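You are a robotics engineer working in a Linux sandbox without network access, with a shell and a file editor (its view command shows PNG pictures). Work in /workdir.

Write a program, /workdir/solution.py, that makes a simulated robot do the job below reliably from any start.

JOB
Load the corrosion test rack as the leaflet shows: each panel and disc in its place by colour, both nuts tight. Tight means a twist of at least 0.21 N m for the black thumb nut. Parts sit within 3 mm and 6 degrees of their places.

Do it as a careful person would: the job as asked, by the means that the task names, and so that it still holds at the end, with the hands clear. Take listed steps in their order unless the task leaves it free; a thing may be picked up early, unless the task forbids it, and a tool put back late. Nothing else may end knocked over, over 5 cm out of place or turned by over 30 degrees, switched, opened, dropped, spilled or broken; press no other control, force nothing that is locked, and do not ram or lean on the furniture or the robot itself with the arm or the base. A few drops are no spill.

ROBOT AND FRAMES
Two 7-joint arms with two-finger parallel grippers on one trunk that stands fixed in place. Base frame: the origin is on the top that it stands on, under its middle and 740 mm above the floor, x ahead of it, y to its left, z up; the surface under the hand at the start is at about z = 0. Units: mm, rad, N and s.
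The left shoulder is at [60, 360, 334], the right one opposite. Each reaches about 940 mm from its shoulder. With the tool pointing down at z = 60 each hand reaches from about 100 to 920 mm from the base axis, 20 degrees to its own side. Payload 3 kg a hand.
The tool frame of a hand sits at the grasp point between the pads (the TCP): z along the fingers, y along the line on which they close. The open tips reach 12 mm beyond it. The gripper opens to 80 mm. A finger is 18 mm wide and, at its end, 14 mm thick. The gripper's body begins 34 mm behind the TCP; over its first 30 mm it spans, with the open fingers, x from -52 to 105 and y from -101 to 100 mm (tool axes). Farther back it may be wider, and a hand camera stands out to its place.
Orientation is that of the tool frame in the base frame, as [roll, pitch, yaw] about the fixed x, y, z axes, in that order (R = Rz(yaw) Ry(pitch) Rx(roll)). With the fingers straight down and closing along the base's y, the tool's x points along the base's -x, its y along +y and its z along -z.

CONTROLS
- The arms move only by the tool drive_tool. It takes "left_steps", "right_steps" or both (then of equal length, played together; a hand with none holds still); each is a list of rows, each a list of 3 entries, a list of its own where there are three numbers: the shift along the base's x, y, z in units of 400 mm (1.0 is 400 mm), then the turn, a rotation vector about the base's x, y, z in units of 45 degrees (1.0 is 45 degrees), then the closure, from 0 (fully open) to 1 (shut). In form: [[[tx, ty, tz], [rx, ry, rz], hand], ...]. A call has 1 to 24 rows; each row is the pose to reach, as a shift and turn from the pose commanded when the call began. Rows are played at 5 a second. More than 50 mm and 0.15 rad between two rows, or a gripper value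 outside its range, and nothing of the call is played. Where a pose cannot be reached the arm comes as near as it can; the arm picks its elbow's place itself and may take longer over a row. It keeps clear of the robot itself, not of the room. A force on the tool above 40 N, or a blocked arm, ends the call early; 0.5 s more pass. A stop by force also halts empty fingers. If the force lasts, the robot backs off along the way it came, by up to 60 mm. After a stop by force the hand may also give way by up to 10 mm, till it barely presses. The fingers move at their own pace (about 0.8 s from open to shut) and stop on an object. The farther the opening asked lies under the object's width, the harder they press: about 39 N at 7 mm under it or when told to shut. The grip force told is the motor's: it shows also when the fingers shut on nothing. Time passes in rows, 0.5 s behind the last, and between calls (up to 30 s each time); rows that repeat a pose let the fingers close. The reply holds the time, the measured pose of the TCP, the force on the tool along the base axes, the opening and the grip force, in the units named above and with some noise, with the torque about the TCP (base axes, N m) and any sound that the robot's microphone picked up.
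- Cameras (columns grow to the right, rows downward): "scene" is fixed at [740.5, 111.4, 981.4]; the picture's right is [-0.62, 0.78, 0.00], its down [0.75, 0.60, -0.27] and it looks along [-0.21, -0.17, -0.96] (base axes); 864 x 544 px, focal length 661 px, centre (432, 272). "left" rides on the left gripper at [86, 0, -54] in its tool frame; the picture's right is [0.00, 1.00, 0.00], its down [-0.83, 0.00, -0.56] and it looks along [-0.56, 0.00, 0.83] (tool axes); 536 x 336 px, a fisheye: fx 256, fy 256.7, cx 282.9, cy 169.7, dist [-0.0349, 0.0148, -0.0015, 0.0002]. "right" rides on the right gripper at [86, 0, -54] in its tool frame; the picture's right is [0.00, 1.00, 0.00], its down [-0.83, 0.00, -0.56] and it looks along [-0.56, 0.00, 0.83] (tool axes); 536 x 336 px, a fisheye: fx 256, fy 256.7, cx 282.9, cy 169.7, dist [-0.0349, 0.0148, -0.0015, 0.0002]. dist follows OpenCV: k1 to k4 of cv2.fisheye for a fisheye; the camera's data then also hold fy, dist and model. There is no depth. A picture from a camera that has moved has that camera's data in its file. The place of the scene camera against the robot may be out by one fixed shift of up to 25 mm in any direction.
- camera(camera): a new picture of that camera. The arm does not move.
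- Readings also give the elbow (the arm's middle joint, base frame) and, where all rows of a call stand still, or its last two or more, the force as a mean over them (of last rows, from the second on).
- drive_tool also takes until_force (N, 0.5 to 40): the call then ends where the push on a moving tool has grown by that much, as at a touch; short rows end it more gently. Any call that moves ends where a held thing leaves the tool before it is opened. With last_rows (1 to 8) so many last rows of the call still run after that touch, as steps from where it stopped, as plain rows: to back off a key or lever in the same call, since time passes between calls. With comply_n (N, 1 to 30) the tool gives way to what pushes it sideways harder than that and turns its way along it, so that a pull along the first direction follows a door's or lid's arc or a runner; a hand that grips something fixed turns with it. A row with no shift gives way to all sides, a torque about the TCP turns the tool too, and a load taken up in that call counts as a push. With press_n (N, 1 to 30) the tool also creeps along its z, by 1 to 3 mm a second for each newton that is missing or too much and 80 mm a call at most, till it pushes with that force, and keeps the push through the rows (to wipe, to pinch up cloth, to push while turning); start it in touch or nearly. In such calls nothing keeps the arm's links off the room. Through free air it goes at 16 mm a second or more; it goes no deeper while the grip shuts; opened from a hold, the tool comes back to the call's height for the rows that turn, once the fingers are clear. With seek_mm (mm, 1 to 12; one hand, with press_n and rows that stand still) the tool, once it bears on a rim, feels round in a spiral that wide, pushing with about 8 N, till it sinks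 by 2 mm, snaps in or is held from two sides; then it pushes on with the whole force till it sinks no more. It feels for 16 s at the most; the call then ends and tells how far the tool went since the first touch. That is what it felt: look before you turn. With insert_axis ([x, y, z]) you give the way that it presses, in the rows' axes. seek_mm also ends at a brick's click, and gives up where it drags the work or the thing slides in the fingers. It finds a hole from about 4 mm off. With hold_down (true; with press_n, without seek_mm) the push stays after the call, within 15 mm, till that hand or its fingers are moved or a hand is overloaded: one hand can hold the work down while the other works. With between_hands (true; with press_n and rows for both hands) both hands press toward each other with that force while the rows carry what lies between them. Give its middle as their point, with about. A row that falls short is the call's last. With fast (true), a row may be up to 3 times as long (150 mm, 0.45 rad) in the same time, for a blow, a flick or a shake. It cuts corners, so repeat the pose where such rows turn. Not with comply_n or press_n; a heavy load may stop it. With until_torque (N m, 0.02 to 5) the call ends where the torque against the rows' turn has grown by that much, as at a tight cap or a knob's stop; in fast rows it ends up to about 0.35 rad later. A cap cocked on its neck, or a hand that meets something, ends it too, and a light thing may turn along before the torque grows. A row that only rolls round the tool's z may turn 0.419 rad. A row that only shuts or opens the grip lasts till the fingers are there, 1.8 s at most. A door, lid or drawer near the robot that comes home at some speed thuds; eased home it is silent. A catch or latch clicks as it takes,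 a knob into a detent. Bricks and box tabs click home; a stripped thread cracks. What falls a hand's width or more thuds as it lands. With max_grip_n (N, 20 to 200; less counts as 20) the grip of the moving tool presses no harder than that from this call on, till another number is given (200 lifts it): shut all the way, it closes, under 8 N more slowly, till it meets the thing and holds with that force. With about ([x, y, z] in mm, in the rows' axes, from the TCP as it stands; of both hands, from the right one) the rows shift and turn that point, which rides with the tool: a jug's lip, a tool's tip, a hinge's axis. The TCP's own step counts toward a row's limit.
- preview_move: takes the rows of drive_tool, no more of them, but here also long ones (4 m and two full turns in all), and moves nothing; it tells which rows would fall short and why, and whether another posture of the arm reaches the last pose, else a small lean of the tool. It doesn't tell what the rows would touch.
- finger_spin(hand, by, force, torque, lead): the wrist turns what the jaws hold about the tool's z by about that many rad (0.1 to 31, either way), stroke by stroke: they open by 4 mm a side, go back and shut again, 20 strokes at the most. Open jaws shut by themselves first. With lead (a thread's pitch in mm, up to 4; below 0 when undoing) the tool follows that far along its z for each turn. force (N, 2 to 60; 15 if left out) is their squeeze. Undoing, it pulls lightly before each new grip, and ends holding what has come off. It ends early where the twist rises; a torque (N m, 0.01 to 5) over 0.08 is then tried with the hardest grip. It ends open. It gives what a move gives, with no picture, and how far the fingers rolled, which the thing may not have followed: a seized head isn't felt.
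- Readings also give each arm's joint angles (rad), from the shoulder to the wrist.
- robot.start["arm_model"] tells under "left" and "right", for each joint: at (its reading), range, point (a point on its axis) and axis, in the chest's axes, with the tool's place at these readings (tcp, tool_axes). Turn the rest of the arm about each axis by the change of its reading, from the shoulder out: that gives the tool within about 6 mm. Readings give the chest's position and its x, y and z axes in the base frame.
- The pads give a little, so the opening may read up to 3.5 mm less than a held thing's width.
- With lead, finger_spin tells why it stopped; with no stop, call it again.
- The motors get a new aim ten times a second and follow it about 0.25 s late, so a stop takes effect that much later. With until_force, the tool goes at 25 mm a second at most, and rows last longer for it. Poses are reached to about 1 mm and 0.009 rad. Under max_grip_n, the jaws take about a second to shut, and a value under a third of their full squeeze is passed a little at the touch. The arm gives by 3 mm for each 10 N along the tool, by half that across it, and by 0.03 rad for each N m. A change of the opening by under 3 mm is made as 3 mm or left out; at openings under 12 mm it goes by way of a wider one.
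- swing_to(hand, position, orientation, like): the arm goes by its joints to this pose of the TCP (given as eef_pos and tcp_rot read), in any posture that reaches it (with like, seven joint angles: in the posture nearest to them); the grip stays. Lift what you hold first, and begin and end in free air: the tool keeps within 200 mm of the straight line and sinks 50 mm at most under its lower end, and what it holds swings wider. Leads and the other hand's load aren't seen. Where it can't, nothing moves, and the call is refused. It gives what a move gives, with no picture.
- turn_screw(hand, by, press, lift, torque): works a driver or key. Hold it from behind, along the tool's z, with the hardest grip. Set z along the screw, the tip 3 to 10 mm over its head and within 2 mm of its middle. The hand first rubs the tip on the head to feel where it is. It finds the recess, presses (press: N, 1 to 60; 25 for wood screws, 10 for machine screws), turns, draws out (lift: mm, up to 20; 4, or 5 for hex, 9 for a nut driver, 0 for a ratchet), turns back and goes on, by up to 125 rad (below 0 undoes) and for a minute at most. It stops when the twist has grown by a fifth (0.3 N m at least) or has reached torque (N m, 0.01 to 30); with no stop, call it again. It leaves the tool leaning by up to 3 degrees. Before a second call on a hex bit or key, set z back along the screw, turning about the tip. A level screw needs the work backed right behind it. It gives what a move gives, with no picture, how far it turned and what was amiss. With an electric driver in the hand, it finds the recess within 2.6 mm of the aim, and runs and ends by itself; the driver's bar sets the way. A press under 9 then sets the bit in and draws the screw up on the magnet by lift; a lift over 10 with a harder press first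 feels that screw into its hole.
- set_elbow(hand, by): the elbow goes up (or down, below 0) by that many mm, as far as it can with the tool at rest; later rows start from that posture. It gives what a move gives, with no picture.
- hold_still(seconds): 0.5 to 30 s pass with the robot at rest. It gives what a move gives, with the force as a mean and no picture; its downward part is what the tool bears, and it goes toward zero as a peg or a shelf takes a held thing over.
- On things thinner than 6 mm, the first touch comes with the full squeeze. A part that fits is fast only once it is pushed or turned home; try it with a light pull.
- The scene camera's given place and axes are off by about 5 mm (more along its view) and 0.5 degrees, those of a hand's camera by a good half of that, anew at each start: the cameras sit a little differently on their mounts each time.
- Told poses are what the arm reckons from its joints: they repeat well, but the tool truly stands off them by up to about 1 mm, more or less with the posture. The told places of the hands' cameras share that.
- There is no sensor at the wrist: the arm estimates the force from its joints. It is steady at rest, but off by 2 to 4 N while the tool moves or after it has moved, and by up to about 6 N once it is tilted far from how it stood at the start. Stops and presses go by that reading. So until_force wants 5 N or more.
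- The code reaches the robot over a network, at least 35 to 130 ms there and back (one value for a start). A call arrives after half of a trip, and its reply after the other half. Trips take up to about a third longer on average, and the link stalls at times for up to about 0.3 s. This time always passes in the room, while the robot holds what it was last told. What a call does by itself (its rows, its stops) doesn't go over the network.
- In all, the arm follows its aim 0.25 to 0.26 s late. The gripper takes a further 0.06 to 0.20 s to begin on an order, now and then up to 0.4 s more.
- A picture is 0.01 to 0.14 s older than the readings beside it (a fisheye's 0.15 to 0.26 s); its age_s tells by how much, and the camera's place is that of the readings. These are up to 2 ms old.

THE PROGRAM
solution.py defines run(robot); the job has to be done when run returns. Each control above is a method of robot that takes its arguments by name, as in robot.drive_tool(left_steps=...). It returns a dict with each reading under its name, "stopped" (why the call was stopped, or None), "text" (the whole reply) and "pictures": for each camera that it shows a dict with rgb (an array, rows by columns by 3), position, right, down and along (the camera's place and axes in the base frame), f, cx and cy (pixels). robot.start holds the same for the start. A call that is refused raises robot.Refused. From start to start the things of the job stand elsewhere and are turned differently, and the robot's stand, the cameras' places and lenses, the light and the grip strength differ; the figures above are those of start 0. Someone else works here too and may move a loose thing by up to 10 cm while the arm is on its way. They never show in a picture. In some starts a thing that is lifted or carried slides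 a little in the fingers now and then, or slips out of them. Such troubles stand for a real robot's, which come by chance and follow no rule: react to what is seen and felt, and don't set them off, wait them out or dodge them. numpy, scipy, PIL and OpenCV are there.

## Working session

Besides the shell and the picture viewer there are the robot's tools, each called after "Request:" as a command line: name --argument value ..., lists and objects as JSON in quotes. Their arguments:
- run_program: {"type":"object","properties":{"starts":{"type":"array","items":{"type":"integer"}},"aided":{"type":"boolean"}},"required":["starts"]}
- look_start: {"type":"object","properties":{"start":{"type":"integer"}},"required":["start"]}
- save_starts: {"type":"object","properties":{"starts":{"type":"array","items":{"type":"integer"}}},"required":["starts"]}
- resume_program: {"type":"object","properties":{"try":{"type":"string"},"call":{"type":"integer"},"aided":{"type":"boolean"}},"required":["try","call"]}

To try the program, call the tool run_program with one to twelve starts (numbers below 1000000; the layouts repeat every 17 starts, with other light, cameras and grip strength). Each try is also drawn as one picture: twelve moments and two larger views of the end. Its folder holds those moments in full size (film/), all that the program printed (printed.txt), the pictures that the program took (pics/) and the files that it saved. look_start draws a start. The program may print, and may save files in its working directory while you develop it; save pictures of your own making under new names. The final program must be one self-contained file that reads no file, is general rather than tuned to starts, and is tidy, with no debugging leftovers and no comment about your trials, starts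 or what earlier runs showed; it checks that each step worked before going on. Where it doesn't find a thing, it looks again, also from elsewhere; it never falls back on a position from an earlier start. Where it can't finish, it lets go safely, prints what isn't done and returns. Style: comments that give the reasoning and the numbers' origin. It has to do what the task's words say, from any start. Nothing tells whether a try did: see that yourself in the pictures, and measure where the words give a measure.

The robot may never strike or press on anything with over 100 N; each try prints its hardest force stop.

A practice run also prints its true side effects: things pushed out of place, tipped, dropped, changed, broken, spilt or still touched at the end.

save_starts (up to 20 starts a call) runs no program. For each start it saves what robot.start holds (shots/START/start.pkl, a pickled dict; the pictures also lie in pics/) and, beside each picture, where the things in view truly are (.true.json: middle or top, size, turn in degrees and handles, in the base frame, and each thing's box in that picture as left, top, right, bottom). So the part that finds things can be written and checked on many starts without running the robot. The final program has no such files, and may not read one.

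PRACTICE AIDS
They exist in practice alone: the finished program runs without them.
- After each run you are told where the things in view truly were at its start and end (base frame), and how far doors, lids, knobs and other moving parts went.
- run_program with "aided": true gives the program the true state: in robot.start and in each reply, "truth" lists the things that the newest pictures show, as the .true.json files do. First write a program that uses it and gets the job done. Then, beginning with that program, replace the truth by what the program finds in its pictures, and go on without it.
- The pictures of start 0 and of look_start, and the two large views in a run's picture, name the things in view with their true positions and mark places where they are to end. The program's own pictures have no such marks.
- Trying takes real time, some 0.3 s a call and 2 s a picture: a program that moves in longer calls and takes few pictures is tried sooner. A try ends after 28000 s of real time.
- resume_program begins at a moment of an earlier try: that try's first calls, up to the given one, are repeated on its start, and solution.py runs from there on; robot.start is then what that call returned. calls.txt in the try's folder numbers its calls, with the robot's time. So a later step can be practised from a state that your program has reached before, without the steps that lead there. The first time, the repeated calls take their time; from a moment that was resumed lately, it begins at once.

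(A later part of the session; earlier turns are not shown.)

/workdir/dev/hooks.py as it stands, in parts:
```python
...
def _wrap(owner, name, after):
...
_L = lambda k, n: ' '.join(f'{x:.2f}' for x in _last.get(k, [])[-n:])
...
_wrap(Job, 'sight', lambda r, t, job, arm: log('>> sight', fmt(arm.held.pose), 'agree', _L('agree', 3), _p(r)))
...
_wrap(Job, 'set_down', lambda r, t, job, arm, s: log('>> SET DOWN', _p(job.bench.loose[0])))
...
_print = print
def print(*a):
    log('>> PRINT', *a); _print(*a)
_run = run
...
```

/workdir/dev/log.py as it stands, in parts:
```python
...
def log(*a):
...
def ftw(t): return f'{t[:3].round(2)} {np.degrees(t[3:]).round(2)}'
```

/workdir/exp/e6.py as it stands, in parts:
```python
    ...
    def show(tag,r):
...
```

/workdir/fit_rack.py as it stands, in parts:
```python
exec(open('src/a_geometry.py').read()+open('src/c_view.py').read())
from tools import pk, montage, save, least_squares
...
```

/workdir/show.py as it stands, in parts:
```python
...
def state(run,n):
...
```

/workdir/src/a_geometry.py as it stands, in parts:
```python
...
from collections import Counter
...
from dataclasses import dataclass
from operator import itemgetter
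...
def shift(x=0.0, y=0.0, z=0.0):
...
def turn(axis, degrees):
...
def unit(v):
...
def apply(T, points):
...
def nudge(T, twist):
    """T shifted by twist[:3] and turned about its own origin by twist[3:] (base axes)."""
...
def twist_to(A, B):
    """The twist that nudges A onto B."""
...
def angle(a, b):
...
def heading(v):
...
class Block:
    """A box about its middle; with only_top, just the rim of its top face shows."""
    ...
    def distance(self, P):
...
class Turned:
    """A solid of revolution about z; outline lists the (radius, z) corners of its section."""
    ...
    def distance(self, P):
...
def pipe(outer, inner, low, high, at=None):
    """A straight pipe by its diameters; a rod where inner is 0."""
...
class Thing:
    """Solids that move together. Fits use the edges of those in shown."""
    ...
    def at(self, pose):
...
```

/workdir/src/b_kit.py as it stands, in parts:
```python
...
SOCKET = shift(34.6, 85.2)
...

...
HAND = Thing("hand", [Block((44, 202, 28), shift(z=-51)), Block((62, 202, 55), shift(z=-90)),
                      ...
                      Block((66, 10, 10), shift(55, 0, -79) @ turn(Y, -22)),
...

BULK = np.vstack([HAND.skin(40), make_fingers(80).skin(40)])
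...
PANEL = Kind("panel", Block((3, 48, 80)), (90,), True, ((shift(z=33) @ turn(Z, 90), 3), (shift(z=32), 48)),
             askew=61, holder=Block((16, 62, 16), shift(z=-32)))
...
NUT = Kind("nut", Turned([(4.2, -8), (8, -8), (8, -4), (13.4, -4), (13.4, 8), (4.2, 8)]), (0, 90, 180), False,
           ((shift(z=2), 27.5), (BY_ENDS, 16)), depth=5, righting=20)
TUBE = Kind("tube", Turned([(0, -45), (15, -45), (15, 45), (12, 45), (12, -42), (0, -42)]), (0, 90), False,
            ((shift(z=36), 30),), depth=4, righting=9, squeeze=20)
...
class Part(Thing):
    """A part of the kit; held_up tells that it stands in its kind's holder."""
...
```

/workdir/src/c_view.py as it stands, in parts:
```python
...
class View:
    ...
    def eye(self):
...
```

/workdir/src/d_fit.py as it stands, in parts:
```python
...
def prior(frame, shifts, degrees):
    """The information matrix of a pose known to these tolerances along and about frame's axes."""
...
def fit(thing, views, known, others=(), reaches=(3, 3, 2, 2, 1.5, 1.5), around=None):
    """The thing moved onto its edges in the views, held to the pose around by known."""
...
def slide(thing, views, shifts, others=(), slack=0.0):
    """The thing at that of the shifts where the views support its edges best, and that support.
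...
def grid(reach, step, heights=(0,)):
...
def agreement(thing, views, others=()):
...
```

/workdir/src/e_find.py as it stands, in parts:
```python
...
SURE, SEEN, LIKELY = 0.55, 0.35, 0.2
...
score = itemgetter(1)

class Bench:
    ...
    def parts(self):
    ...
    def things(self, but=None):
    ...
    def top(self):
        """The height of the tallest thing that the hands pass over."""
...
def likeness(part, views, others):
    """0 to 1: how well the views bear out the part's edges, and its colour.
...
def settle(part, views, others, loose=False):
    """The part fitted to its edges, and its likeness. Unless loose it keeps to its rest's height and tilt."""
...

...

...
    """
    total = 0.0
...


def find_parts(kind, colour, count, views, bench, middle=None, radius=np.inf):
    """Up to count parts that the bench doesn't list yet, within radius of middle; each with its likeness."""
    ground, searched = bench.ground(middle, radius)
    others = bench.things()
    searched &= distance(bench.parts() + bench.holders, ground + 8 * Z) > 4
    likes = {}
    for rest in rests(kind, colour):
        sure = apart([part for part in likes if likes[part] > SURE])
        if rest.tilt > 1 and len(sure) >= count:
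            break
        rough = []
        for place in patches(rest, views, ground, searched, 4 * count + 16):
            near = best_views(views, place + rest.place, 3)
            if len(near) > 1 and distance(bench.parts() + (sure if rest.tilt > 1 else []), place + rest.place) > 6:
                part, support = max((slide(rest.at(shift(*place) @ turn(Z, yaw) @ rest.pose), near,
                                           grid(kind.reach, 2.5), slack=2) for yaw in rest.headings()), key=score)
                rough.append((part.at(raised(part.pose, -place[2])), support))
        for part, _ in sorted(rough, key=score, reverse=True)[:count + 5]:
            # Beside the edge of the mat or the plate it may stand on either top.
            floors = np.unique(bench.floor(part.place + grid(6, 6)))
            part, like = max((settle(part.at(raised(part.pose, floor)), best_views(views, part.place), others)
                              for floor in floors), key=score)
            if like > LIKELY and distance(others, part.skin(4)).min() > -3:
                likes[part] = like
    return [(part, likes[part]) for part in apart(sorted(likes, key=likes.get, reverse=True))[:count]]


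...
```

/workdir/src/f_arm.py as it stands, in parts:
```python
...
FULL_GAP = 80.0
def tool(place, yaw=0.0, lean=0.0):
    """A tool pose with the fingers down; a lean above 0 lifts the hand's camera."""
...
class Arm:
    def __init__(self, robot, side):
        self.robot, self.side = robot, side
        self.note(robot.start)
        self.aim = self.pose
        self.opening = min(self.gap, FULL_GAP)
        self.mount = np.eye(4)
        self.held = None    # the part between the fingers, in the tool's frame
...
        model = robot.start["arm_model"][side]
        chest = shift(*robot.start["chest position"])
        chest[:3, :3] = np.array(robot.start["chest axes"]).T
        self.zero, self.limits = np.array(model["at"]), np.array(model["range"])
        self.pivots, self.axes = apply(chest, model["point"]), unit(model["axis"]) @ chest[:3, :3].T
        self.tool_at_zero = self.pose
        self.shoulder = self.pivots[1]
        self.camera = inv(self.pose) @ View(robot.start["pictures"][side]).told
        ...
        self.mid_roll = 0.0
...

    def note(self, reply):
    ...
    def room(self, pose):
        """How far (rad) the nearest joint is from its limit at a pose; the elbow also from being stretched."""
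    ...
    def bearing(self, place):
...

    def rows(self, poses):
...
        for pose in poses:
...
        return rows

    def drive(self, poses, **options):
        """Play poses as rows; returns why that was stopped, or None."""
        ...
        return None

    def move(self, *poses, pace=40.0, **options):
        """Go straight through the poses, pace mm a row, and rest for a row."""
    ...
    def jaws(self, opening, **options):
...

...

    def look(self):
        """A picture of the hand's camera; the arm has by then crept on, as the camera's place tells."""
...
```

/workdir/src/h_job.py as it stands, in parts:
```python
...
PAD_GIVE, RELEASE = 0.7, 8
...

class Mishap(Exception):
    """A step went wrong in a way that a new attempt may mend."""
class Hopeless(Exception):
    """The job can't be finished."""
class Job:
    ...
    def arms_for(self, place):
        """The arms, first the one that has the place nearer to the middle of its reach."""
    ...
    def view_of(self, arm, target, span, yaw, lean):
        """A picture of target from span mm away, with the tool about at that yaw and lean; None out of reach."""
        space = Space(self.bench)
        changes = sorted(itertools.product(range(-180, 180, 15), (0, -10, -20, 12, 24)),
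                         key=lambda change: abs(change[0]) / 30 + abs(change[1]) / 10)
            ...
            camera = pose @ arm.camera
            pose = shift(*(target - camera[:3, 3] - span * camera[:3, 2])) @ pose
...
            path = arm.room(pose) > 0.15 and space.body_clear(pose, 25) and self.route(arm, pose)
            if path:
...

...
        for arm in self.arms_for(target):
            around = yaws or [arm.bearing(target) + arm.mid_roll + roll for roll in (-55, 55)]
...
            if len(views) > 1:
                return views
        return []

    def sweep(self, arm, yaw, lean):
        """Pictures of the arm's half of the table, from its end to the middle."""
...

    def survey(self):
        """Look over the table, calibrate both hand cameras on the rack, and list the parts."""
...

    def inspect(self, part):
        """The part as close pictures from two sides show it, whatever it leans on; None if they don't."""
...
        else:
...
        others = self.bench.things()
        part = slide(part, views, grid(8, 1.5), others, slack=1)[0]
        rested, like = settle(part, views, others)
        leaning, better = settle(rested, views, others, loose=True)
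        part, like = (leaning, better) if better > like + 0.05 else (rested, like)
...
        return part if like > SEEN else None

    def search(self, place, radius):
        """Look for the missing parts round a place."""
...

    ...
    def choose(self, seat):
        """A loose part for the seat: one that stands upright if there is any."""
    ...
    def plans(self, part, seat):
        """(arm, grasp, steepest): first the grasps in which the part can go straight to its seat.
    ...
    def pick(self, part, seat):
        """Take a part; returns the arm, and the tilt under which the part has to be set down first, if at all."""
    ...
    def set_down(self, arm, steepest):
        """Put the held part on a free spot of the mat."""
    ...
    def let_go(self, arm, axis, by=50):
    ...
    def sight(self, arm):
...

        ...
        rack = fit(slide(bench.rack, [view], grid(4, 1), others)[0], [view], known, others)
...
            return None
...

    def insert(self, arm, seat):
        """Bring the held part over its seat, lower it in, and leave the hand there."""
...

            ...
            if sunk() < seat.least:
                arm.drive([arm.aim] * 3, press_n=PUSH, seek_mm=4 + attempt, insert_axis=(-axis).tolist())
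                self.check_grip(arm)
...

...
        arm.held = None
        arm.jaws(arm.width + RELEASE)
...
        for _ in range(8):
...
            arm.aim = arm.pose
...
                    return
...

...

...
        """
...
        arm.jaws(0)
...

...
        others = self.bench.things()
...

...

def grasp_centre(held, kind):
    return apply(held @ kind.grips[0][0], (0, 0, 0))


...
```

View /workdir/v/m.png

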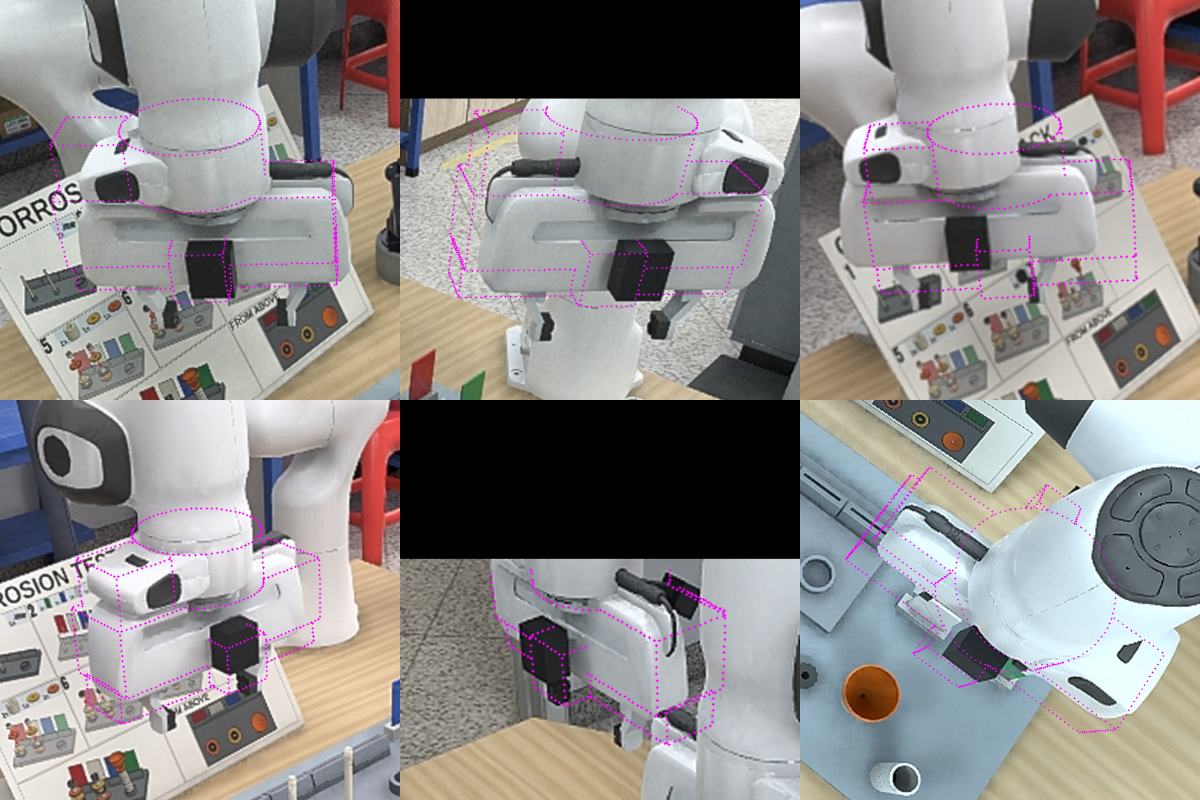

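```bash
cd /workdir && python3 - <<'E'
def sub(p,a,b,n=1):
    s=open(p).read(); assert s.count(a)>=1,(p,a); open(p,'w').write(s.replace(a,b) if n==0 else s.replace(a,b,n))
def between(p,a,b,new):
    s=open(p).read(); i=s.index(a); j=s.index(b,i) if b else len(s); open(p,'w').write(s[:i]+new+s[j:])
K='src/b_kit.py'; A='src/f_arm.py'; J='src/h_job.py'; F='src/e_find.py'
sub(K,"# The gripper's body in two tiers, its clamp, the camera, the camera's stalk and the wrist.","# The gripper's body in two tiers, its clamp, the camera, the camera's stalk, the wrist's knob and the wrist.")
sub(K,"pipe(190, 0, -160, -117), pipe(110, 0, -300, -160)])","Block((80, 190, 40), shift(-38, 0, -140)), pipe(110, 0, -300, -117)])")
between(A,"    def rows(self, poses):","    def drive(",'''    def rows(self, poses):
        rows, last = [], np.zeros(3)
        for pose in poses:
            step, rotation = np.split(twist_to(self.aim, pose), 2)
            # Beyond half a turn the rotation vector has to go on growing instead of jumping round.
            last = min(rotation, rotation - 2 * np.pi * unit(rotation), key=lambda r: np.linalg.norm(r - last))
            rows.append([(step / 400).tolist(), (last / (np.pi / 4)).tolist(), float(1 - self.opening / FULL_GAP)])
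        return rows

''')
sub(A,'''    def look(self):''','''    def twist(self):
        """The torque on the tool about the vertical, at rest."""
        self.note(self.robot.hold_still(seconds=0.5))
        return self.reply[self.side + "_torque"][2]

    def look(self):''')
sub(A,"        self.held = None    # the part between the fingers, in the tool's frame\n","        self.held = None    # the part between the fingers, in the tool's frame\n        self.width = 0.0    # and the jaws' opening on it\n")
sub(F,"def find_parts(",'''def gaping(tube, views):
    """Above 0 if the views bear out that the tube's top is its open end, below 0 if they show the opposite.

    The bore's edge has a support of about 0.6 on an open end, and next to none on a closed one.
    """
    total = 0.0
    for view, side in itertools.product(views, (1, -1)):
        end = tube.pose @ shift(z=side * TUBE.half)
        if angle(view.eye - end[:3, 3], side * tube.axis) < 70:
            bore = Thing("bore", [Turned([(0, 0), (12, 0), (0, 0.1)])], end)
            total += side * (agreement(bore, [view]) - 0.3)
    return total


def find_parts(''')
between(J,"            pose = shift(*(target - camera[:3, 3] - span","            path = arm.room(pose)",'''            pose = shift(*(target - camera[:3, 3] - span * camera[:3, 2])) @ pose
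            too_low = max(0, self.bench.top() + 15 - apply(pose, BULK)[:, 2].min())
            pose = shift(*(camera[:3, 2] * too_low / camera[2, 2])) @ pose
''')
sub(J,"(0, -10, -20, -35, 12))","(0, -10, -20, 12, 24))")
between(J,"    def views_round(","    def sweep(",'''    def views_round(self, target, span, yaws=None, lean=0):
        """Pictures of target from two sides, by the better arm that can take them."""
        for arm in self.arms_for(target):
            around = yaws or [arm.bearing(target) + arm.mid_roll + roll for roll in (-55, 55)]
            views = [view for view in (self.view_of(arm, target, span, yaw, lean) for yaw in around) if view]
            if len(views) > 1:
                return views
        return []

''')
between(J,"    def inspect(","    def search(",'''    def inspect(self, part):
        """The part as close pictures from two sides show it, whatever it leans on; None if they don't."""
        if part.kind is TUBE and 45 < part.tilt < 135:
            # A low look at each end tells which of them is open.
            views = self.views_round(part.place, 170, [heading(part.axis) + yaw for yaw in (15, 165)], lean=-18)
        else:
            views = self.views_round(part.place, 170)
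        others = self.bench.things()
        part = slide(part, views, grid(8, 1.5), others, slack=1)[0]
        rested, like = settle(part, views, others)
        leaning, better = settle(rested, views, others, loose=True)
        part, like = (leaning, better) if better > like + 0.05 else (rested, like)
        if part.kind is TUBE and gaping(part, views) < 0:
            part = part.at(part.pose @ turn(Y, 180))
        return part if like > SEEN else None

''')
sub(J,"        if agreement(rack, [view], others) < RACK_SURE:","        if agreement(rack, [view], others) < RACK_SEEN:")
sub(F,"RACK_SURE = 0.4\n","# The rack's edges have a support of 0.45 to 0.7, less once it is loaded; a rack that has moved one of 0.2.\nRACK_SURE, RACK_SEEN = 0.38, 0.3\n")
sub(J,"seek_mm=3.5,","seek_mm=4 + attempt,")
between(J,"    def tighten(","def grasp_centre",'''    def tighten(self, arm):
        """Run the nut down its stud, and go on until its twist is measured to be over NUT_TIGHT."""
        arm.held = None
        arm.jaws(arm.width + RELEASE)
        arm.move(tool(arm.aim[:3, 3], heading(-arm.aim[:3, 0])))
        for _ in range(8):
            # It goes down by about 1.5 mm a turn, and a call lasts for some three turns.
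            arm.note(self.robot.finger_spin(hand=arm.side, by=31, lead=1.5, force=15, torque=NUT_SPUN))
            arm.aim = arm.pose
            if arm.reply["stopped"]:
                twists = [self.wrench(arm) for _ in range(3)]
                while 0.1 < np.mean(twists[-3:]) and len(twists) < 10 and (len(twists) < 5 or np.mean(twists[-3:]) < NUT_SPUN):
                    twists.append(self.wrench(arm))
                if np.mean(twists[-3:]) > NUT_TIGHT:
                    return
        raise Hopeless("a nut doesn't get tight")

    def wrench(self, arm):
        """Twist the nut on by 10 degrees with the hardest grip; returns the torque that it then withstands.

        The reading is off by up to 0.1 N m after each move, but stays so while only the jaws open.
        The pads slip on the ribs at about 0.45 N m, so this can't overdo it.
        """
        start = arm.aim
        arm.jaws(0)
        arm.drive([nudge(start, np.r_[0, 0, 0, 0, 0, -np.radians(degrees)]) for degrees in (2, 4, 6, 8, 10, 10)])
        loaded = arm.twist()
        arm.jaws(arm.width + RELEASE + 4)
        twist = loaded - arm.twist()
        arm.move(start)
        return twist

    def standing(self, part, views, way):
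        """The part as the views show it, up to way mm up its axis from where it belongs, and its likeness."""
        others = self.bench.things()
        tries = [slide(part, views, grid(1, 1), others)[0],
                 slide(part, views, np.arange(0, way, 1.0)[:, None] * part.axis, others)[0]]
        tries = [fit(start, views, prior(np.eye(4), (1, 1, 1.5), (2, 2, 2)), others) for start in tries]
        home, high = (likeness(seen, views, others) for seen in tries)
        return (tries[1], high) if high > home + 0.1 else (tries[0], home)

    def check_seat(self, arm, seat):
        """See that the part has stayed where it was let go and has sunk all the way; else list it as loose again."""
        part = seat.part.at(self.bench.rack.pose @ seat.part.pose)
        views = [self.look(arm)]
        for again in (False, True):
            views += self.views_round(part.place, 170) if again else []
            seen, like = self.standing(part, views, seat.way + 5)
            # It was felt to go in, so a poor likeness alone doesn't prove it gone.
            if like > (LIKELY if again else SEEN) and (seen.place - part.place) @ part.axis < 2.8:
                return
        if like > SEEN:
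            self.bench.loose.insert(0, seen)
        else:
            self.search(part.place, 220)
        raise Mishap(f"the {seat.name} isn't home")

    # ---- the steps

    def make_room(self):
        """Move out of the way what the panels would shut in between the rack and the leaflet."""
        bench = self.bench
        for part in list(bench.loose):
            if not part.held_up and bench.rack.distance(part.place, 130) < 130:
                seat = next(seat for seat in self.todo if seat.part.kind is part.kind)
                bench.fitted = [seat.part for seat in self.todo if seat.part.kind is PANEL]
                shut_in = next(self.plans(part, seat), None) is None
                bench.fitted = []
                if shut_in and next(self.plans(part, seat), None):
                    with self.mending():
                        self.set_down(self.pick(part, seat)[0], 181)

    @contextmanager
    def mending(self):
        """After a mishap, go on with empty hands."""
        try:
            yield
        except Mishap as mishap:
            print(f"Trying again: {mishap}.")
            self.empty_hands()

    def empty_hands(self):
        for arm in self.arms:
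            if arm.held is not None:
                with self.mending():
                    self.set_down(arm, 181)

    def fill(self, seat):
        for _ in range(8):
            with self.mending():
                arm, steepest = self.pick(self.choose(seat), seat)
                if steepest is not None:
                    self.set_down(arm, steepest)
                    continue
                axis = self.insert(arm, seat)
                if seat.part.kind is NUT:
                    self.tighten(arm)
                self.let_go(arm, axis, 45)
                self.check_seat(arm, seat)
                return
        raise Hopeless(f"the {seat.name} failed time and again")

    def run(self):
        self.survey()
        self.make_room()
        while self.todo:
            self.fill(self.todo[0])
            self.bench.fitted.append(self.todo.pop(0).part)


''')
sub(J,"""# Well over the 0.21 N m asked for, since the torque is an estimate.
NUT_TORQUE = 0.3""","""# The twist asked for, and the one aimed at, since a single measurement scatters by 0.06 N m.
NUT_TIGHT, NUT_SPUN = 0.21, 0.3""")
sub('src/a_geometry.py',"from dataclasses","from contextlib import contextmanager\nfrom dataclasses")
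H='dev/hooks.py'
sub(H,"_wrap(Job, 'seated', lambda r, t, job, arm, seat: log('>> SEATED', seat.name, r, _L('like', 1)))",
"""_wrap(Job, 'standing', lambda r, t, job, part, views, way: log('>> SEATED', part.name, len(views), ftw(twist_to(part.pose, r[0].pose)), _L('like', 2)))
_wrap(Job, 'wrench', lambda r, t, job, arm: log('>> twist', round(r, 2)))
_wrap(_G, 'gaping', lambda r, t, *a: log('>> gaping', round(r, 2), _L('agree', 2)))""")
sub(H,"    log('>> PRINT', *a); _print(*a)","    log('>> PRINT', *a); _print(*a)")
E
./build.sh dev/log.py dev/hooks.py && python3 - <<'E'
import sys; sys.argv=['x']
exec(open('/workdir/show.py').read().split("if __name__")[0])
for n in (416,431,439,445,51,48):
    v=state('011_start61',n); t=v.held or next((p for p in v.bench.parts() if p.kind is TUBE),None) or Part(TUBE,'collector',v.bench.rack.pose@SOCKET@shift(z=71))
    if n<60: t=state('011_start61',416).bench.loose; t=[p for p in t if p.kind is TUBE][0]
    t=settle(t,[v],[])[0]; print(n,round(gaping(t,[v]),2),round(gaping(t.at(t.pose@turn(Y,180)),[v]),2))
E
```

```text
416 0.38 -0.38
431 0.16 -0.16
439 0.42 -0.42
445 0.47 -0.47
51 0.0 0.0
48 0.0 0.0
```

Request:
run_program --starts '[0,64,65,67,52,66]'

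```text
start 0: the program ran to its end; ended at 1638 s after 872 calls; force stops 0; side effects: none; picture: runs/015_start0/film.png
truly, at the start (base frame, mm): steel disc middle [465.0, -246.0, 20.0], turned 90.0 degrees; nylon spacer middle [400.0, -403.0, 8.0], turned -45.0 degrees; copper disc middle [390.0, -312.0, 20.0], turned 90.0 degrees; nylon spacer middle [548.0, -297.0, 16.0], turned -133.0 degrees; brass disc middle [390.0, -180.0, 20.0], turned 90.0 degrees; nylon spacer middle [651.0, -318.0, 16.0], turned -135.0 degrees; steel disc middle [465.0, -312.0, 20.0], turned 90.0 degrees; nylon spacer middle [579.0, -349.0, 16.0], turned -101.0 degrees; copper disc middle [465.0, -180.0, 20.0], turned 90.0 degrees; nylon spacer middle [684.0, -247.0, 9.0], turned -86.0 degrees; brass disc middle [390.0, -246.0, 20.0], turned 90.0 degrees; nylon spacer middle [585.0, -242.0, 16.0], turned 155.0 degrees; red scribed panel middle [385.0, 300.0, 48.0], turned 90.0 degrees; white scribed panel middle [460.0, 215.0, 48.0], turned 90.0 degrees; blue scribed panel middle [385.0, 215.0, 48.0], turned 90.0 degrees; green scribed panel middle [460.0, 300.0, 48.0], turned 90.0 degrees
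truly, at the end (base frame, mm): steel disc middle [496.0, -86.0, 40.0], turned 139.0 degrees; nylon spacer middle [498.0, -3.0, 51.0], turned 66.0 degrees; copper disc middle [497.0, -86.0, 82.0], turned 147.0 degrees; nylon spacer middle [497.0, -86.0, 93.0], turned 11.0 degrees; brass disc middle [497.0, -86.0, 61.0], turned 120.0 degrees; nylon spacer middle [497.0, -86.0, 72.0], turned -87.0 degrees; steel disc middle [499.0, -3.0, 61.0], turned 177.0 degrees; nylon spacer middle [499.0, -4.0, 72.0], turned -44.0 degrees; copper disc middle [499.0, -3.0, 40.0], turned 139.0 degrees; nylon spacer middle [498.0, -3.0, 93.0], turned 66.0 degrees; brass disc middle [498.0, -3.0, 82.0], turned 78.0 degrees; nylon spacer middle [496.0, -86.0, 51.0], turned -146.0 degrees; red scribed panel middle [407.0, -85.0, 69.0], turned 89.0 degrees; white scribed panel middle [409.0, -22.0, 69.0], turned 89.0 degrees; blue scribed panel middle [410.0, 42.0, 69.0], turned 89.0 degrees; green scribed panel middle [412.0, 106.0, 69.0], turned 89.0 degrees
Trying again: the steel disc was no longer where it had been.
Trying again: the steel disc slipped out of the fingers.
Trying again: the steel disc was no longer where it had been.
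Trying again: the right hand was stopped on its way.
Trying again: the fingers met something above the white spacer.
Trying again: the white spacer slipped out of the fingers.
Trying again: the white spacer was no longer where it had been.
Trying again: the brass disc slipped out of the fingers.
Trying again: the right hand was stopped on its way.
Trying again: the right hand was stopped on its way.
Trying again: the right hand was stopped on its way.
Trying again: the right hand was stopped on its way.
Trying again: the right hand was stopped on its way.
Trying again: the right hand was stopped on its way.
Trying again: the right hand was stopped on its way.
Trying again: the right hand was stopped on its way.
Trying again: the right hand was stopped on its way.
Trying again: the right hand was stopped on its way.
Trying again: the right hand was stopped on its way.
Trying again: the right hand was stopped on its way.
Trying again: the right hand was stopped on its way.
Trying again: the right hand was stopped on its way.
Trying again: the right hand was stopped on its way.
Trying again: the right hand was stopped on its way.

start 64: the program ran to its end; ended at 882 s after 446 calls; force stops 1, the hardest at 40 N; side effects: none; picture: runs/015_start64/film.png
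truly, at the start (base frame, mm): steel disc middle [465.0, -246.0, 20.0], turned 90.0 degrees; nylon spacer middle [356.0, -130.0, 16.0], turned 93.0 degrees; copper disc middle [390.0, -312.0, 20.0], turned 90.0 degrees; nylon spacer middle [447.0, -452.0, 8.0], turned 76.0 degrees; brass disc middle [390.0, -180.0, 20.0], turned 90.0 degrees; nylon spacer middle [569.0, -159.0, 16.0], turned 92.0 degrees; steel disc middle [465.0, -312.0, 20.0], turned 90.0 degrees; nylon spacer middle [545.0, -408.0, 8.0], turned 34.0 degrees; copper disc middle [465.0, -180.0, 20.0], turned 90.0 degrees; nylon spacer middle [648.0, -189.0, 16.0], turned 159.0 degrees; brass disc middle [390.0, -246.0, 20.0], turned 90.0 degrees; nylon spacer middle [553.0, -276.0, 16.0], turned 50.0 degrees; red scribed panel middle [385.0, 300.0, 48.0], turned 90.0 degrees; white scribed panel middle [460.0, 215.0, 48.0], turned 90.0 degrees; blue scribed panel middle [385.0, 215.0, 48.0], turned 90.0 degrees; green scribed panel middle [460.0, 300.0, 48.0], turned 90.0 degrees
truly, at the end (base frame, mm): steel disc middle [465.0, -246.0, 20.0], turned 90.0 degrees; nylon spacer middle [356.0, -130.0, 16.0], turned 93.0 degrees; copper disc middle [390.0, -312.0, 20.0], turned 90.0 degrees; nylon spacer middle [447.0, -452.0, 8.0], turned 76.0 degrees; brass disc middle [390.0, -180.0, 20.0], turned 90.0 degrees; nylon spacer middle [569.0, -159.0, 16.0], turned 92.0 degrees; steel disc middle [465.0, -312.0, 20.0], turned 90.0 degrees; nylon spacer middle [545.0, -408.0, 8.0], turned 34.0 degrees; copper disc middle [465.0, -180.0, 20.0], turned 90.0 degrees; nylon spacer middle [648.0, -189.0, 16.0], turned 159.0 degrees; brass disc middle [390.0, -246.0, 20.0], turned 90.0 degrees; nylon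 spacer middle [553.0, -276.0, 16.0], turned 50.0 degrees; red scribed panel middle [410.0, -85.0, 69.0], turned 89.0 degrees; white scribed panel middle [411.0, -21.0, 69.0], turned 89.0 degrees; blue scribed panel middle [412.0, 43.0, 69.0], turned 89.0 degrees; green scribed panel middle [413.0, 90.0, 75.0], turned 109.0 degrees
Trying again: the jaws didn't shut on the white panel.
Trying again: the steel disc was no longer where it had been.
Trying again: the steel disc was no longer where it had been.
Trying again: the steel disc was no longer where it had been.
Trying again: the steel disc was no longer where it had been.
Trying again: the steel disc was no longer where it had been.
Trying again: the steel disc was no longer where it had been.
Trying again: the steel disc was no longer where it had been.
Trying again: the steel disc was no longer where it had been.
Stopped: the steel disc on stud 1 failed time and again. Not done: steel disc on stud 1, copper disc on stud 2, white spacer on stud 1, white spacer on stud 2, brass disc on stud 1, steel disc on stud 2, white spacer on stud 1, white spacer on stud 2, copper disc on stud 1, brass disc on stud 2, white spacer on stud 1, white spacer on stud 2, black nut on stud 1, black nut on stud 2, tube in the socket, funnel on the tube.

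start 65: the program ran to its end; ended at 352 s after 157 calls; force stops 0; side effects: none; picture: runs/015_start65/film.png
truly, at the start (base frame, mm): steel disc middle [609.0, -234.0, 20.0], turned 135.0 degrees; nylon spacer middle [839.0, -225.0, 8.0], turned -126.0 degrees; copper disc middle [602.0, -334.0, 20.0], turned 135.0 degrees; nylon spacer middle [745.0, -216.0, 16.0], turned 147.0 degrees; brass disc middle [509.0, -240.0, 20.0], turned 135.0 degrees; nylon spacer middle [762.0, -305.0, 8.0], turned -60.0 degrees; steel disc middle [655.0, -281.0, 20.0], turned 135.0 degrees; nylon spacer middle [443.0, -269.0, 9.0], turned -39.0 degrees; copper disc middle [562.0, -187.0, 20.0], turned 135.0 degrees; nylon spacer middle [750.0, -355.0, 8.0], turned 95.0 degrees; brass disc middle [556.0, -287.0, 20.0], turned 135.0 degrees; nylon spacer middle [614.0, -132.0, 16.0], turned -27.0 degrees; red scribed panel middle [166.0, 95.0, 48.0], turned 135.0 degrees; white scribed panel middle [279.0, 88.0, 48.0], turned 135.0 degrees; blue scribed panel middle [226.0, 35.0, 48.0], turned 135.0 degrees; green scribed panel middle [219.0, 148.0, 48.0], turned 135.0 degrees
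truly, at the end (base frame, mm): steel disc middle [609.0, -234.0, 20.0], turned 135.0 degrees; nylon spacer middle [839.0, -225.0, 8.0], turned -126.0 degrees; copper disc middle [602.0, -334.0, 20.0], turned 135.0 degrees; nylon spacer middle [745.0, -216.0, 16.0], turned 147.0 degrees; brass disc middle [509.0, -240.0, 20.0], turned 135.0 degrees; nylon spacer middle [762.0, -305.0, 8.0], turned -60.0 degrees; steel disc middle [655.0, -281.0, 20.0], turned 135.0 degrees; nylon spacer middle [443.0, -269.0, 9.0], turned -39.0 degrees; copper disc middle [562.0, -187.0, 20.0], turned 135.0 degrees; nylon spacer middle [750.0, -355.0, 8.0], turned 95.0 degrees; brass disc middle [556.0, -287.0, 20.0], turned 135.0 degrees; nylon spacer middle [614.0, -132.0, 16.0], turned -27.0 degrees; red scribed panel middle [166.0, 95.0, 48.0], turned 135.0 degrees; white scribed panel middle [279.0, 88.0, 48.0], turned 135.0 degrees; blue scribed panel middle [226.0, 35.0, 48.0], turned 135.0 degrees; green scribed panel middle [219.0, 148.0, 48.0], turned 135.0 degrees
Trying again: the red panel was no longer where it had been.
Stopped: no red panel is to be found. Not done: red panel in slot 1, white panel in slot 2, blue panel in slot 3, green panel in slot 4, steel disc on stud 1, copper disc on stud 2, white spacer on stud 1, white spacer on stud 2, brass disc on stud 1, steel disc on stud 2, white spacer on stud 1, white spacer on stud 2, copper disc on stud 1, brass disc on stud 2, white spacer on stud 1, white spacer on stud 2, black nut on stud 1, black nut on stud 2, tube in the socket, funnel on the tube.

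start 67: the program ran to its end; ended at 615 s after 281 calls; force stops 0; side effects: none; picture: runs/015_start67/film.png
truly, at the start (base frame, mm): steel disc middle [609.0, -234.0, 20.0], turned 135.0 degrees; nylon spacer middle [654.0, -148.0, 16.0], turned -14.0 degrees; copper disc middle [602.0, -334.0, 20.0], turned 135.0 degrees; nylon spacer middle [412.0, -241.0, 9.0], turned -51.0 degrees; brass disc middle [509.0, -240.0, 20.0], turned 135.0 degrees; nylon spacer middle [693.0, -65.0, 16.0], turned 123.0 degrees; steel disc middle [655.0, -281.0, 20.0], turned 135.0 degrees; nylon spacer middle [713.0, -154.0, 16.0], turned 137.0 degrees; copper disc middle [562.0, -187.0, 20.0], turned 135.0 degrees; nylon spacer middle [625.0, -40.0, 16.0], turned 22.0 degrees; brass disc middle [556.0, -287.0, 20.0], turned 135.0 degrees; nylon spacer middle [787.0, -319.0, 8.0], turned -92.0 degrees; red scribed panel middle [166.0, 95.0, 48.0], turned 135.0 degrees; white scribed panel middle [279.0, 88.0, 48.0], turned 135.0 degrees; blue scribed panel middle [226.0, 35.0, 48.0], turned 135.0 degrees; green scribed panel middle [219.0, 148.0, 48.0], turned 135.0 degrees
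truly, at the end (base frame, mm): steel disc middle [609.0, -234.0, 20.0], turned 135.0 degrees; nylon spacer middle [654.0, -148.0, 16.0], turned -14.0 degrees; copper disc middle [602.0, -334.0, 20.0], turned 135.0 degrees; nylon spacer middle [412.0, -241.0, 9.0], turned -51.0 degrees; brass disc middle [509.0, -240.0, 20.0], turned 135.0 degrees; nylon spacer middle [693.0, -65.0, 16.0], turned 123.0 degrees; steel disc middle [655.0, -281.0, 20.0], turned 135.0 degrees; nylon spacer middle [713.0, -154.0, 16.0], turned 137.0 degrees; copper disc middle [562.0, -187.0, 20.0], turned 135.0 degrees; nylon spacer middle [625.0, -40.0, 16.0], turned 22.0 degrees; brass disc middle [556.0, -287.0, 20.0], turned 135.0 degrees; nylon spacer middle [787.0, -319.0, 8.0], turned -92.0 degrees; red scribed panel middle [456.0, -160.0, 69.0], turned 135.0 degrees; white scribed panel middle [279.0, 89.0, 48.0], turned 135.0 degrees; blue scribed panel middle [226.0, 35.0, 48.0], turned 135.0 degrees; green scribed panel middle [219.0, 148.0, 48.0], turned 135.0 degrees
Trying again: the white panel slipped out of the fingers.
Stopped: no white panel is to be found. Not done: white panel in slot 2, blue panel in slot 3, green panel in slot 4, steel disc on stud 1, copper disc on stud 2, white spacer on stud 1, white spacer on stud 2, brass disc on stud 1, steel disc on stud 2, white spacer on stud 1, white spacer on stud 2, copper disc on stud 1, brass disc on stud 2, white spacer on stud 1, white spacer on stud 2, black nut on stud 1, black nut on stud 2, tube in the socket, funnel on the tube.

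start 52: the program ran to its end; ended at 395 s after 160 calls; force stops 0; side effects: salt panel white is still touched; picture: runs/015_start52/film.png
truly, at the start (base frame, mm): steel disc middle [573.0, -199.0, 20.0], turned 135.0 degrees; nylon spacer middle [590.0, -350.0, 8.0], turned -154.0 degrees; copper disc middle [567.0, -298.0, 20.0], turned 135.0 degrees; nylon spacer middle [645.0, -47.0, 16.0], turned 153.0 degrees; brass disc middle [474.0, -205.0, 20.0], turned 135.0 degrees; nylon spacer middle [722.0, -305.0, 8.0], turned 141.0 degrees; steel disc middle [620.0, -245.0, 20.0], turned 135.0 degrees; nylon spacer middle [678.0, -2.0, 8.0], turned 56.0 degrees; copper disc middle [527.0, -152.0, 20.0], turned 135.0 degrees; nylon spacer middle [696.0, -59.0, 16.0], turned 111.0 degrees; brass disc middle [520.0, -252.0, 20.0], turned 135.0 degrees; nylon spacer middle [724.0, -181.0, 16.0], turned 132.0 degrees; red scribed panel middle [131.0, 131.0, 48.0], turned 135.0 degrees; white scribed panel middle [244.0, 124.0, 48.0], turned 135.0 degrees; blue scribed panel middle [191.0, 71.0, 48.0], turned 135.0 degrees; green scribed panel middle [184.0, 184.0, 48.0], turned 135.0 degrees
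truly, at the end (base frame, mm): steel disc middle [574.0, -199.0, 20.0], turned 135.0 degrees; nylon spacer middle [590.0, -350.0, 8.0], turned -154.0 degrees; copper disc middle [567.0, -298.0, 20.0], turned 135.0 degrees; nylon spacer middle [645.0, -47.0, 16.0], turned 153.0 degrees; brass disc middle [474.0, -205.0, 20.0], turned 135.0 degrees; nylon spacer middle [722.0, -305.0, 8.0], turned 141.0 degrees; steel disc middle [621.0, -245.0, 20.0], turned 135.0 degrees; nylon spacer middle [678.0, -2.0, 8.0], turned 56.0 degrees; copper disc middle [527.0, -152.0, 20.0], turned 135.0 degrees; nylon spacer middle [696.0, -59.0, 16.0], turned 111.0 degrees; brass disc middle [521.0, -252.0, 20.0], turned 135.0 degrees; nylon spacer middle [724.0, -181.0, 16.0], turned 132.0 degrees; red scribed panel middle [424.0, -125.0, 69.0], turned 135.0 degrees; white scribed panel middle [366.0, -520.0, 301.0], turned 0.0 degrees; blue scribed panel middle [191.0, 71.0, 48.0], turned 135.0 degrees; green scribed panel middle [184.0, 184.0, 48.0], turned 135.0 degrees
Trying again: the white panel in slot 2 won't go in.
Stopped: there is no place to put the white panel down. Not done: white panel in slot 2, blue panel in slot 3, green panel in slot 4, steel disc on stud 1, copper disc on stud 2, white spacer on stud 1, white spacer on stud 2, brass disc on stud 1, steel disc on stud 2, white spacer on stud 1, white spacer on stud 2, copper disc on stud 1, brass disc on stud 2, white spacer on stud 1, white spacer on stud 2, black nut on stud 1, black nut on stud 2, tube in the socket, funnel on the tube.

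start 66: the program ran to its end; ended at 573 s after 290 calls; force stops 1, the hardest at 55 N; side effects: store leaf was changed; picture: runs/015_start66/film.png
truly, at the start (base frame, mm): steel disc middle [465.0, -446.0, 20.0], turned 90.0 degrees; nylon spacer middle [591.0, -344.0, 16.0], turned -157.0 degrees; copper disc middle [390.0, -512.0, 20.0], turned 90.0 degrees; nylon spacer middle [678.0, -364.0, 9.0], turned 84.0 degrees; brass disc middle [390.0, -380.0, 20.0], turned 90.0 degrees; nylon spacer middle [612.0, -587.0, 8.0], turned -48.0 degrees; steel disc middle [465.0, -512.0, 20.0], turned 90.0 degrees; nylon spacer middle [370.0, -637.0, 8.0], turned 69.0 degrees; copper disc middle [465.0, -380.0, 20.0], turned 90.0 degrees; nylon spacer middle [446.0, -645.0, 8.0], turned 131.0 degrees; brass disc middle [390.0, -446.0, 20.0], turned 90.0 degrees; nylon spacer middle [679.0, -513.0, 8.0], turned -13.0 degrees; red scribed panel middle [385.0, 100.0, 48.0], turned 90.0 degrees; white scribed panel middle [460.0, 15.0, 48.0], turned 90.0 degrees; blue scribed panel middle [385.0, 15.0, 48.0], turned 90.0 degrees; green scribed panel middle [460.0, 100.0, 48.0], turned 90.0 degrees
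truly, at the end (base frame, mm): steel disc middle [465.0, -446.0, 20.0], turned 90.0 degrees; nylon spacer middle [591.0, -344.0, 16.0], turned -157.0 degrees; copper disc middle [390.0, -512.0, 20.0], turned 90.0 degrees; nylon spacer middle [678.0, -364.0, 9.0], turned 84.0 degrees; brass disc middle [390.0, -380.0, 20.0], turned 90.0 degrees; nylon spacer middle [612.0, -587.0, 8.0], turned -48.0 degrees; steel disc middle [465.0, -512.0, 20.0], turned 90.0 degrees; nylon spacer middle [370.0, -637.0, 8.0], turned 69.0 degrees; copper disc middle [465.0, -380.0, 20.0], turned 90.0 degrees; nylon spacer middle [446.0, -645.0, 8.0], turned 131.0 degrees; brass disc middle [390.0, -446.0, 20.0], turned 90.0 degrees; nylon spacer middle [679.0, -513.0, 8.0], turned -13.0 degrees; red scribed panel middle [385.0, 100.0, 48.0], turned 90.0 degrees; white scribed panel middle [460.0, 15.0, 48.0], turned 90.0 degrees; blue scribed panel middle [385.0, 15.0, 48.0], turned 90.0 degrees; green scribed panel middle [460.0, 100.0, 48.0], turned 90.0 degrees
Trying again: the red panel was no longer where it had been.
Trying again: the right hand was stopped on its way.
Stopped: no red panel is to be found. Not done: red panel in slot 1, white panel in slot 2, blue panel in slot 3, green panel in slot 4, steel disc on stud 1, copper disc on stud 2, white spacer on stud 1, white spacer on stud 2, brass disc on stud 1, steel disc on stud 2, white spacer on stud 1, white spacer on stud 2, copper disc on stud 1, brass disc on stud 2, white spacer on stud 1, white spacer on stud 2, black nut on stud 1, black nut on stud 2, tube in the socket, funnel on the tube.
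```

```bash
cd /workdir; ls; wc -l src/*.py dev/*.py
```

```text
__pycache__
build.sh
cal1.py
calL0.npy
calR0.npy
calR0b.npy
dev
exp
fit_rack.py
m2.py
mounts9.pkl
o1.txt
o2.txt
pics
runs
shots
show.py
solution.py
src
start0
t1.py
t2.py
t3.py
t4.py
t5.py
t6.py
t7.py
t8.py
t9.py
tools.py
tp.py
v
  224 src/a_geometry.py
  169 src/b_kit.py
  164 src/c_view.py
   87 src/d_fit.py
  199 src/e_find.py
  168 src/f_arm.py
  123 src/g_plan.py
  495 src/h_job.py
   47 dev/hooks.py
   36 dev/log.py
 1712 total
```

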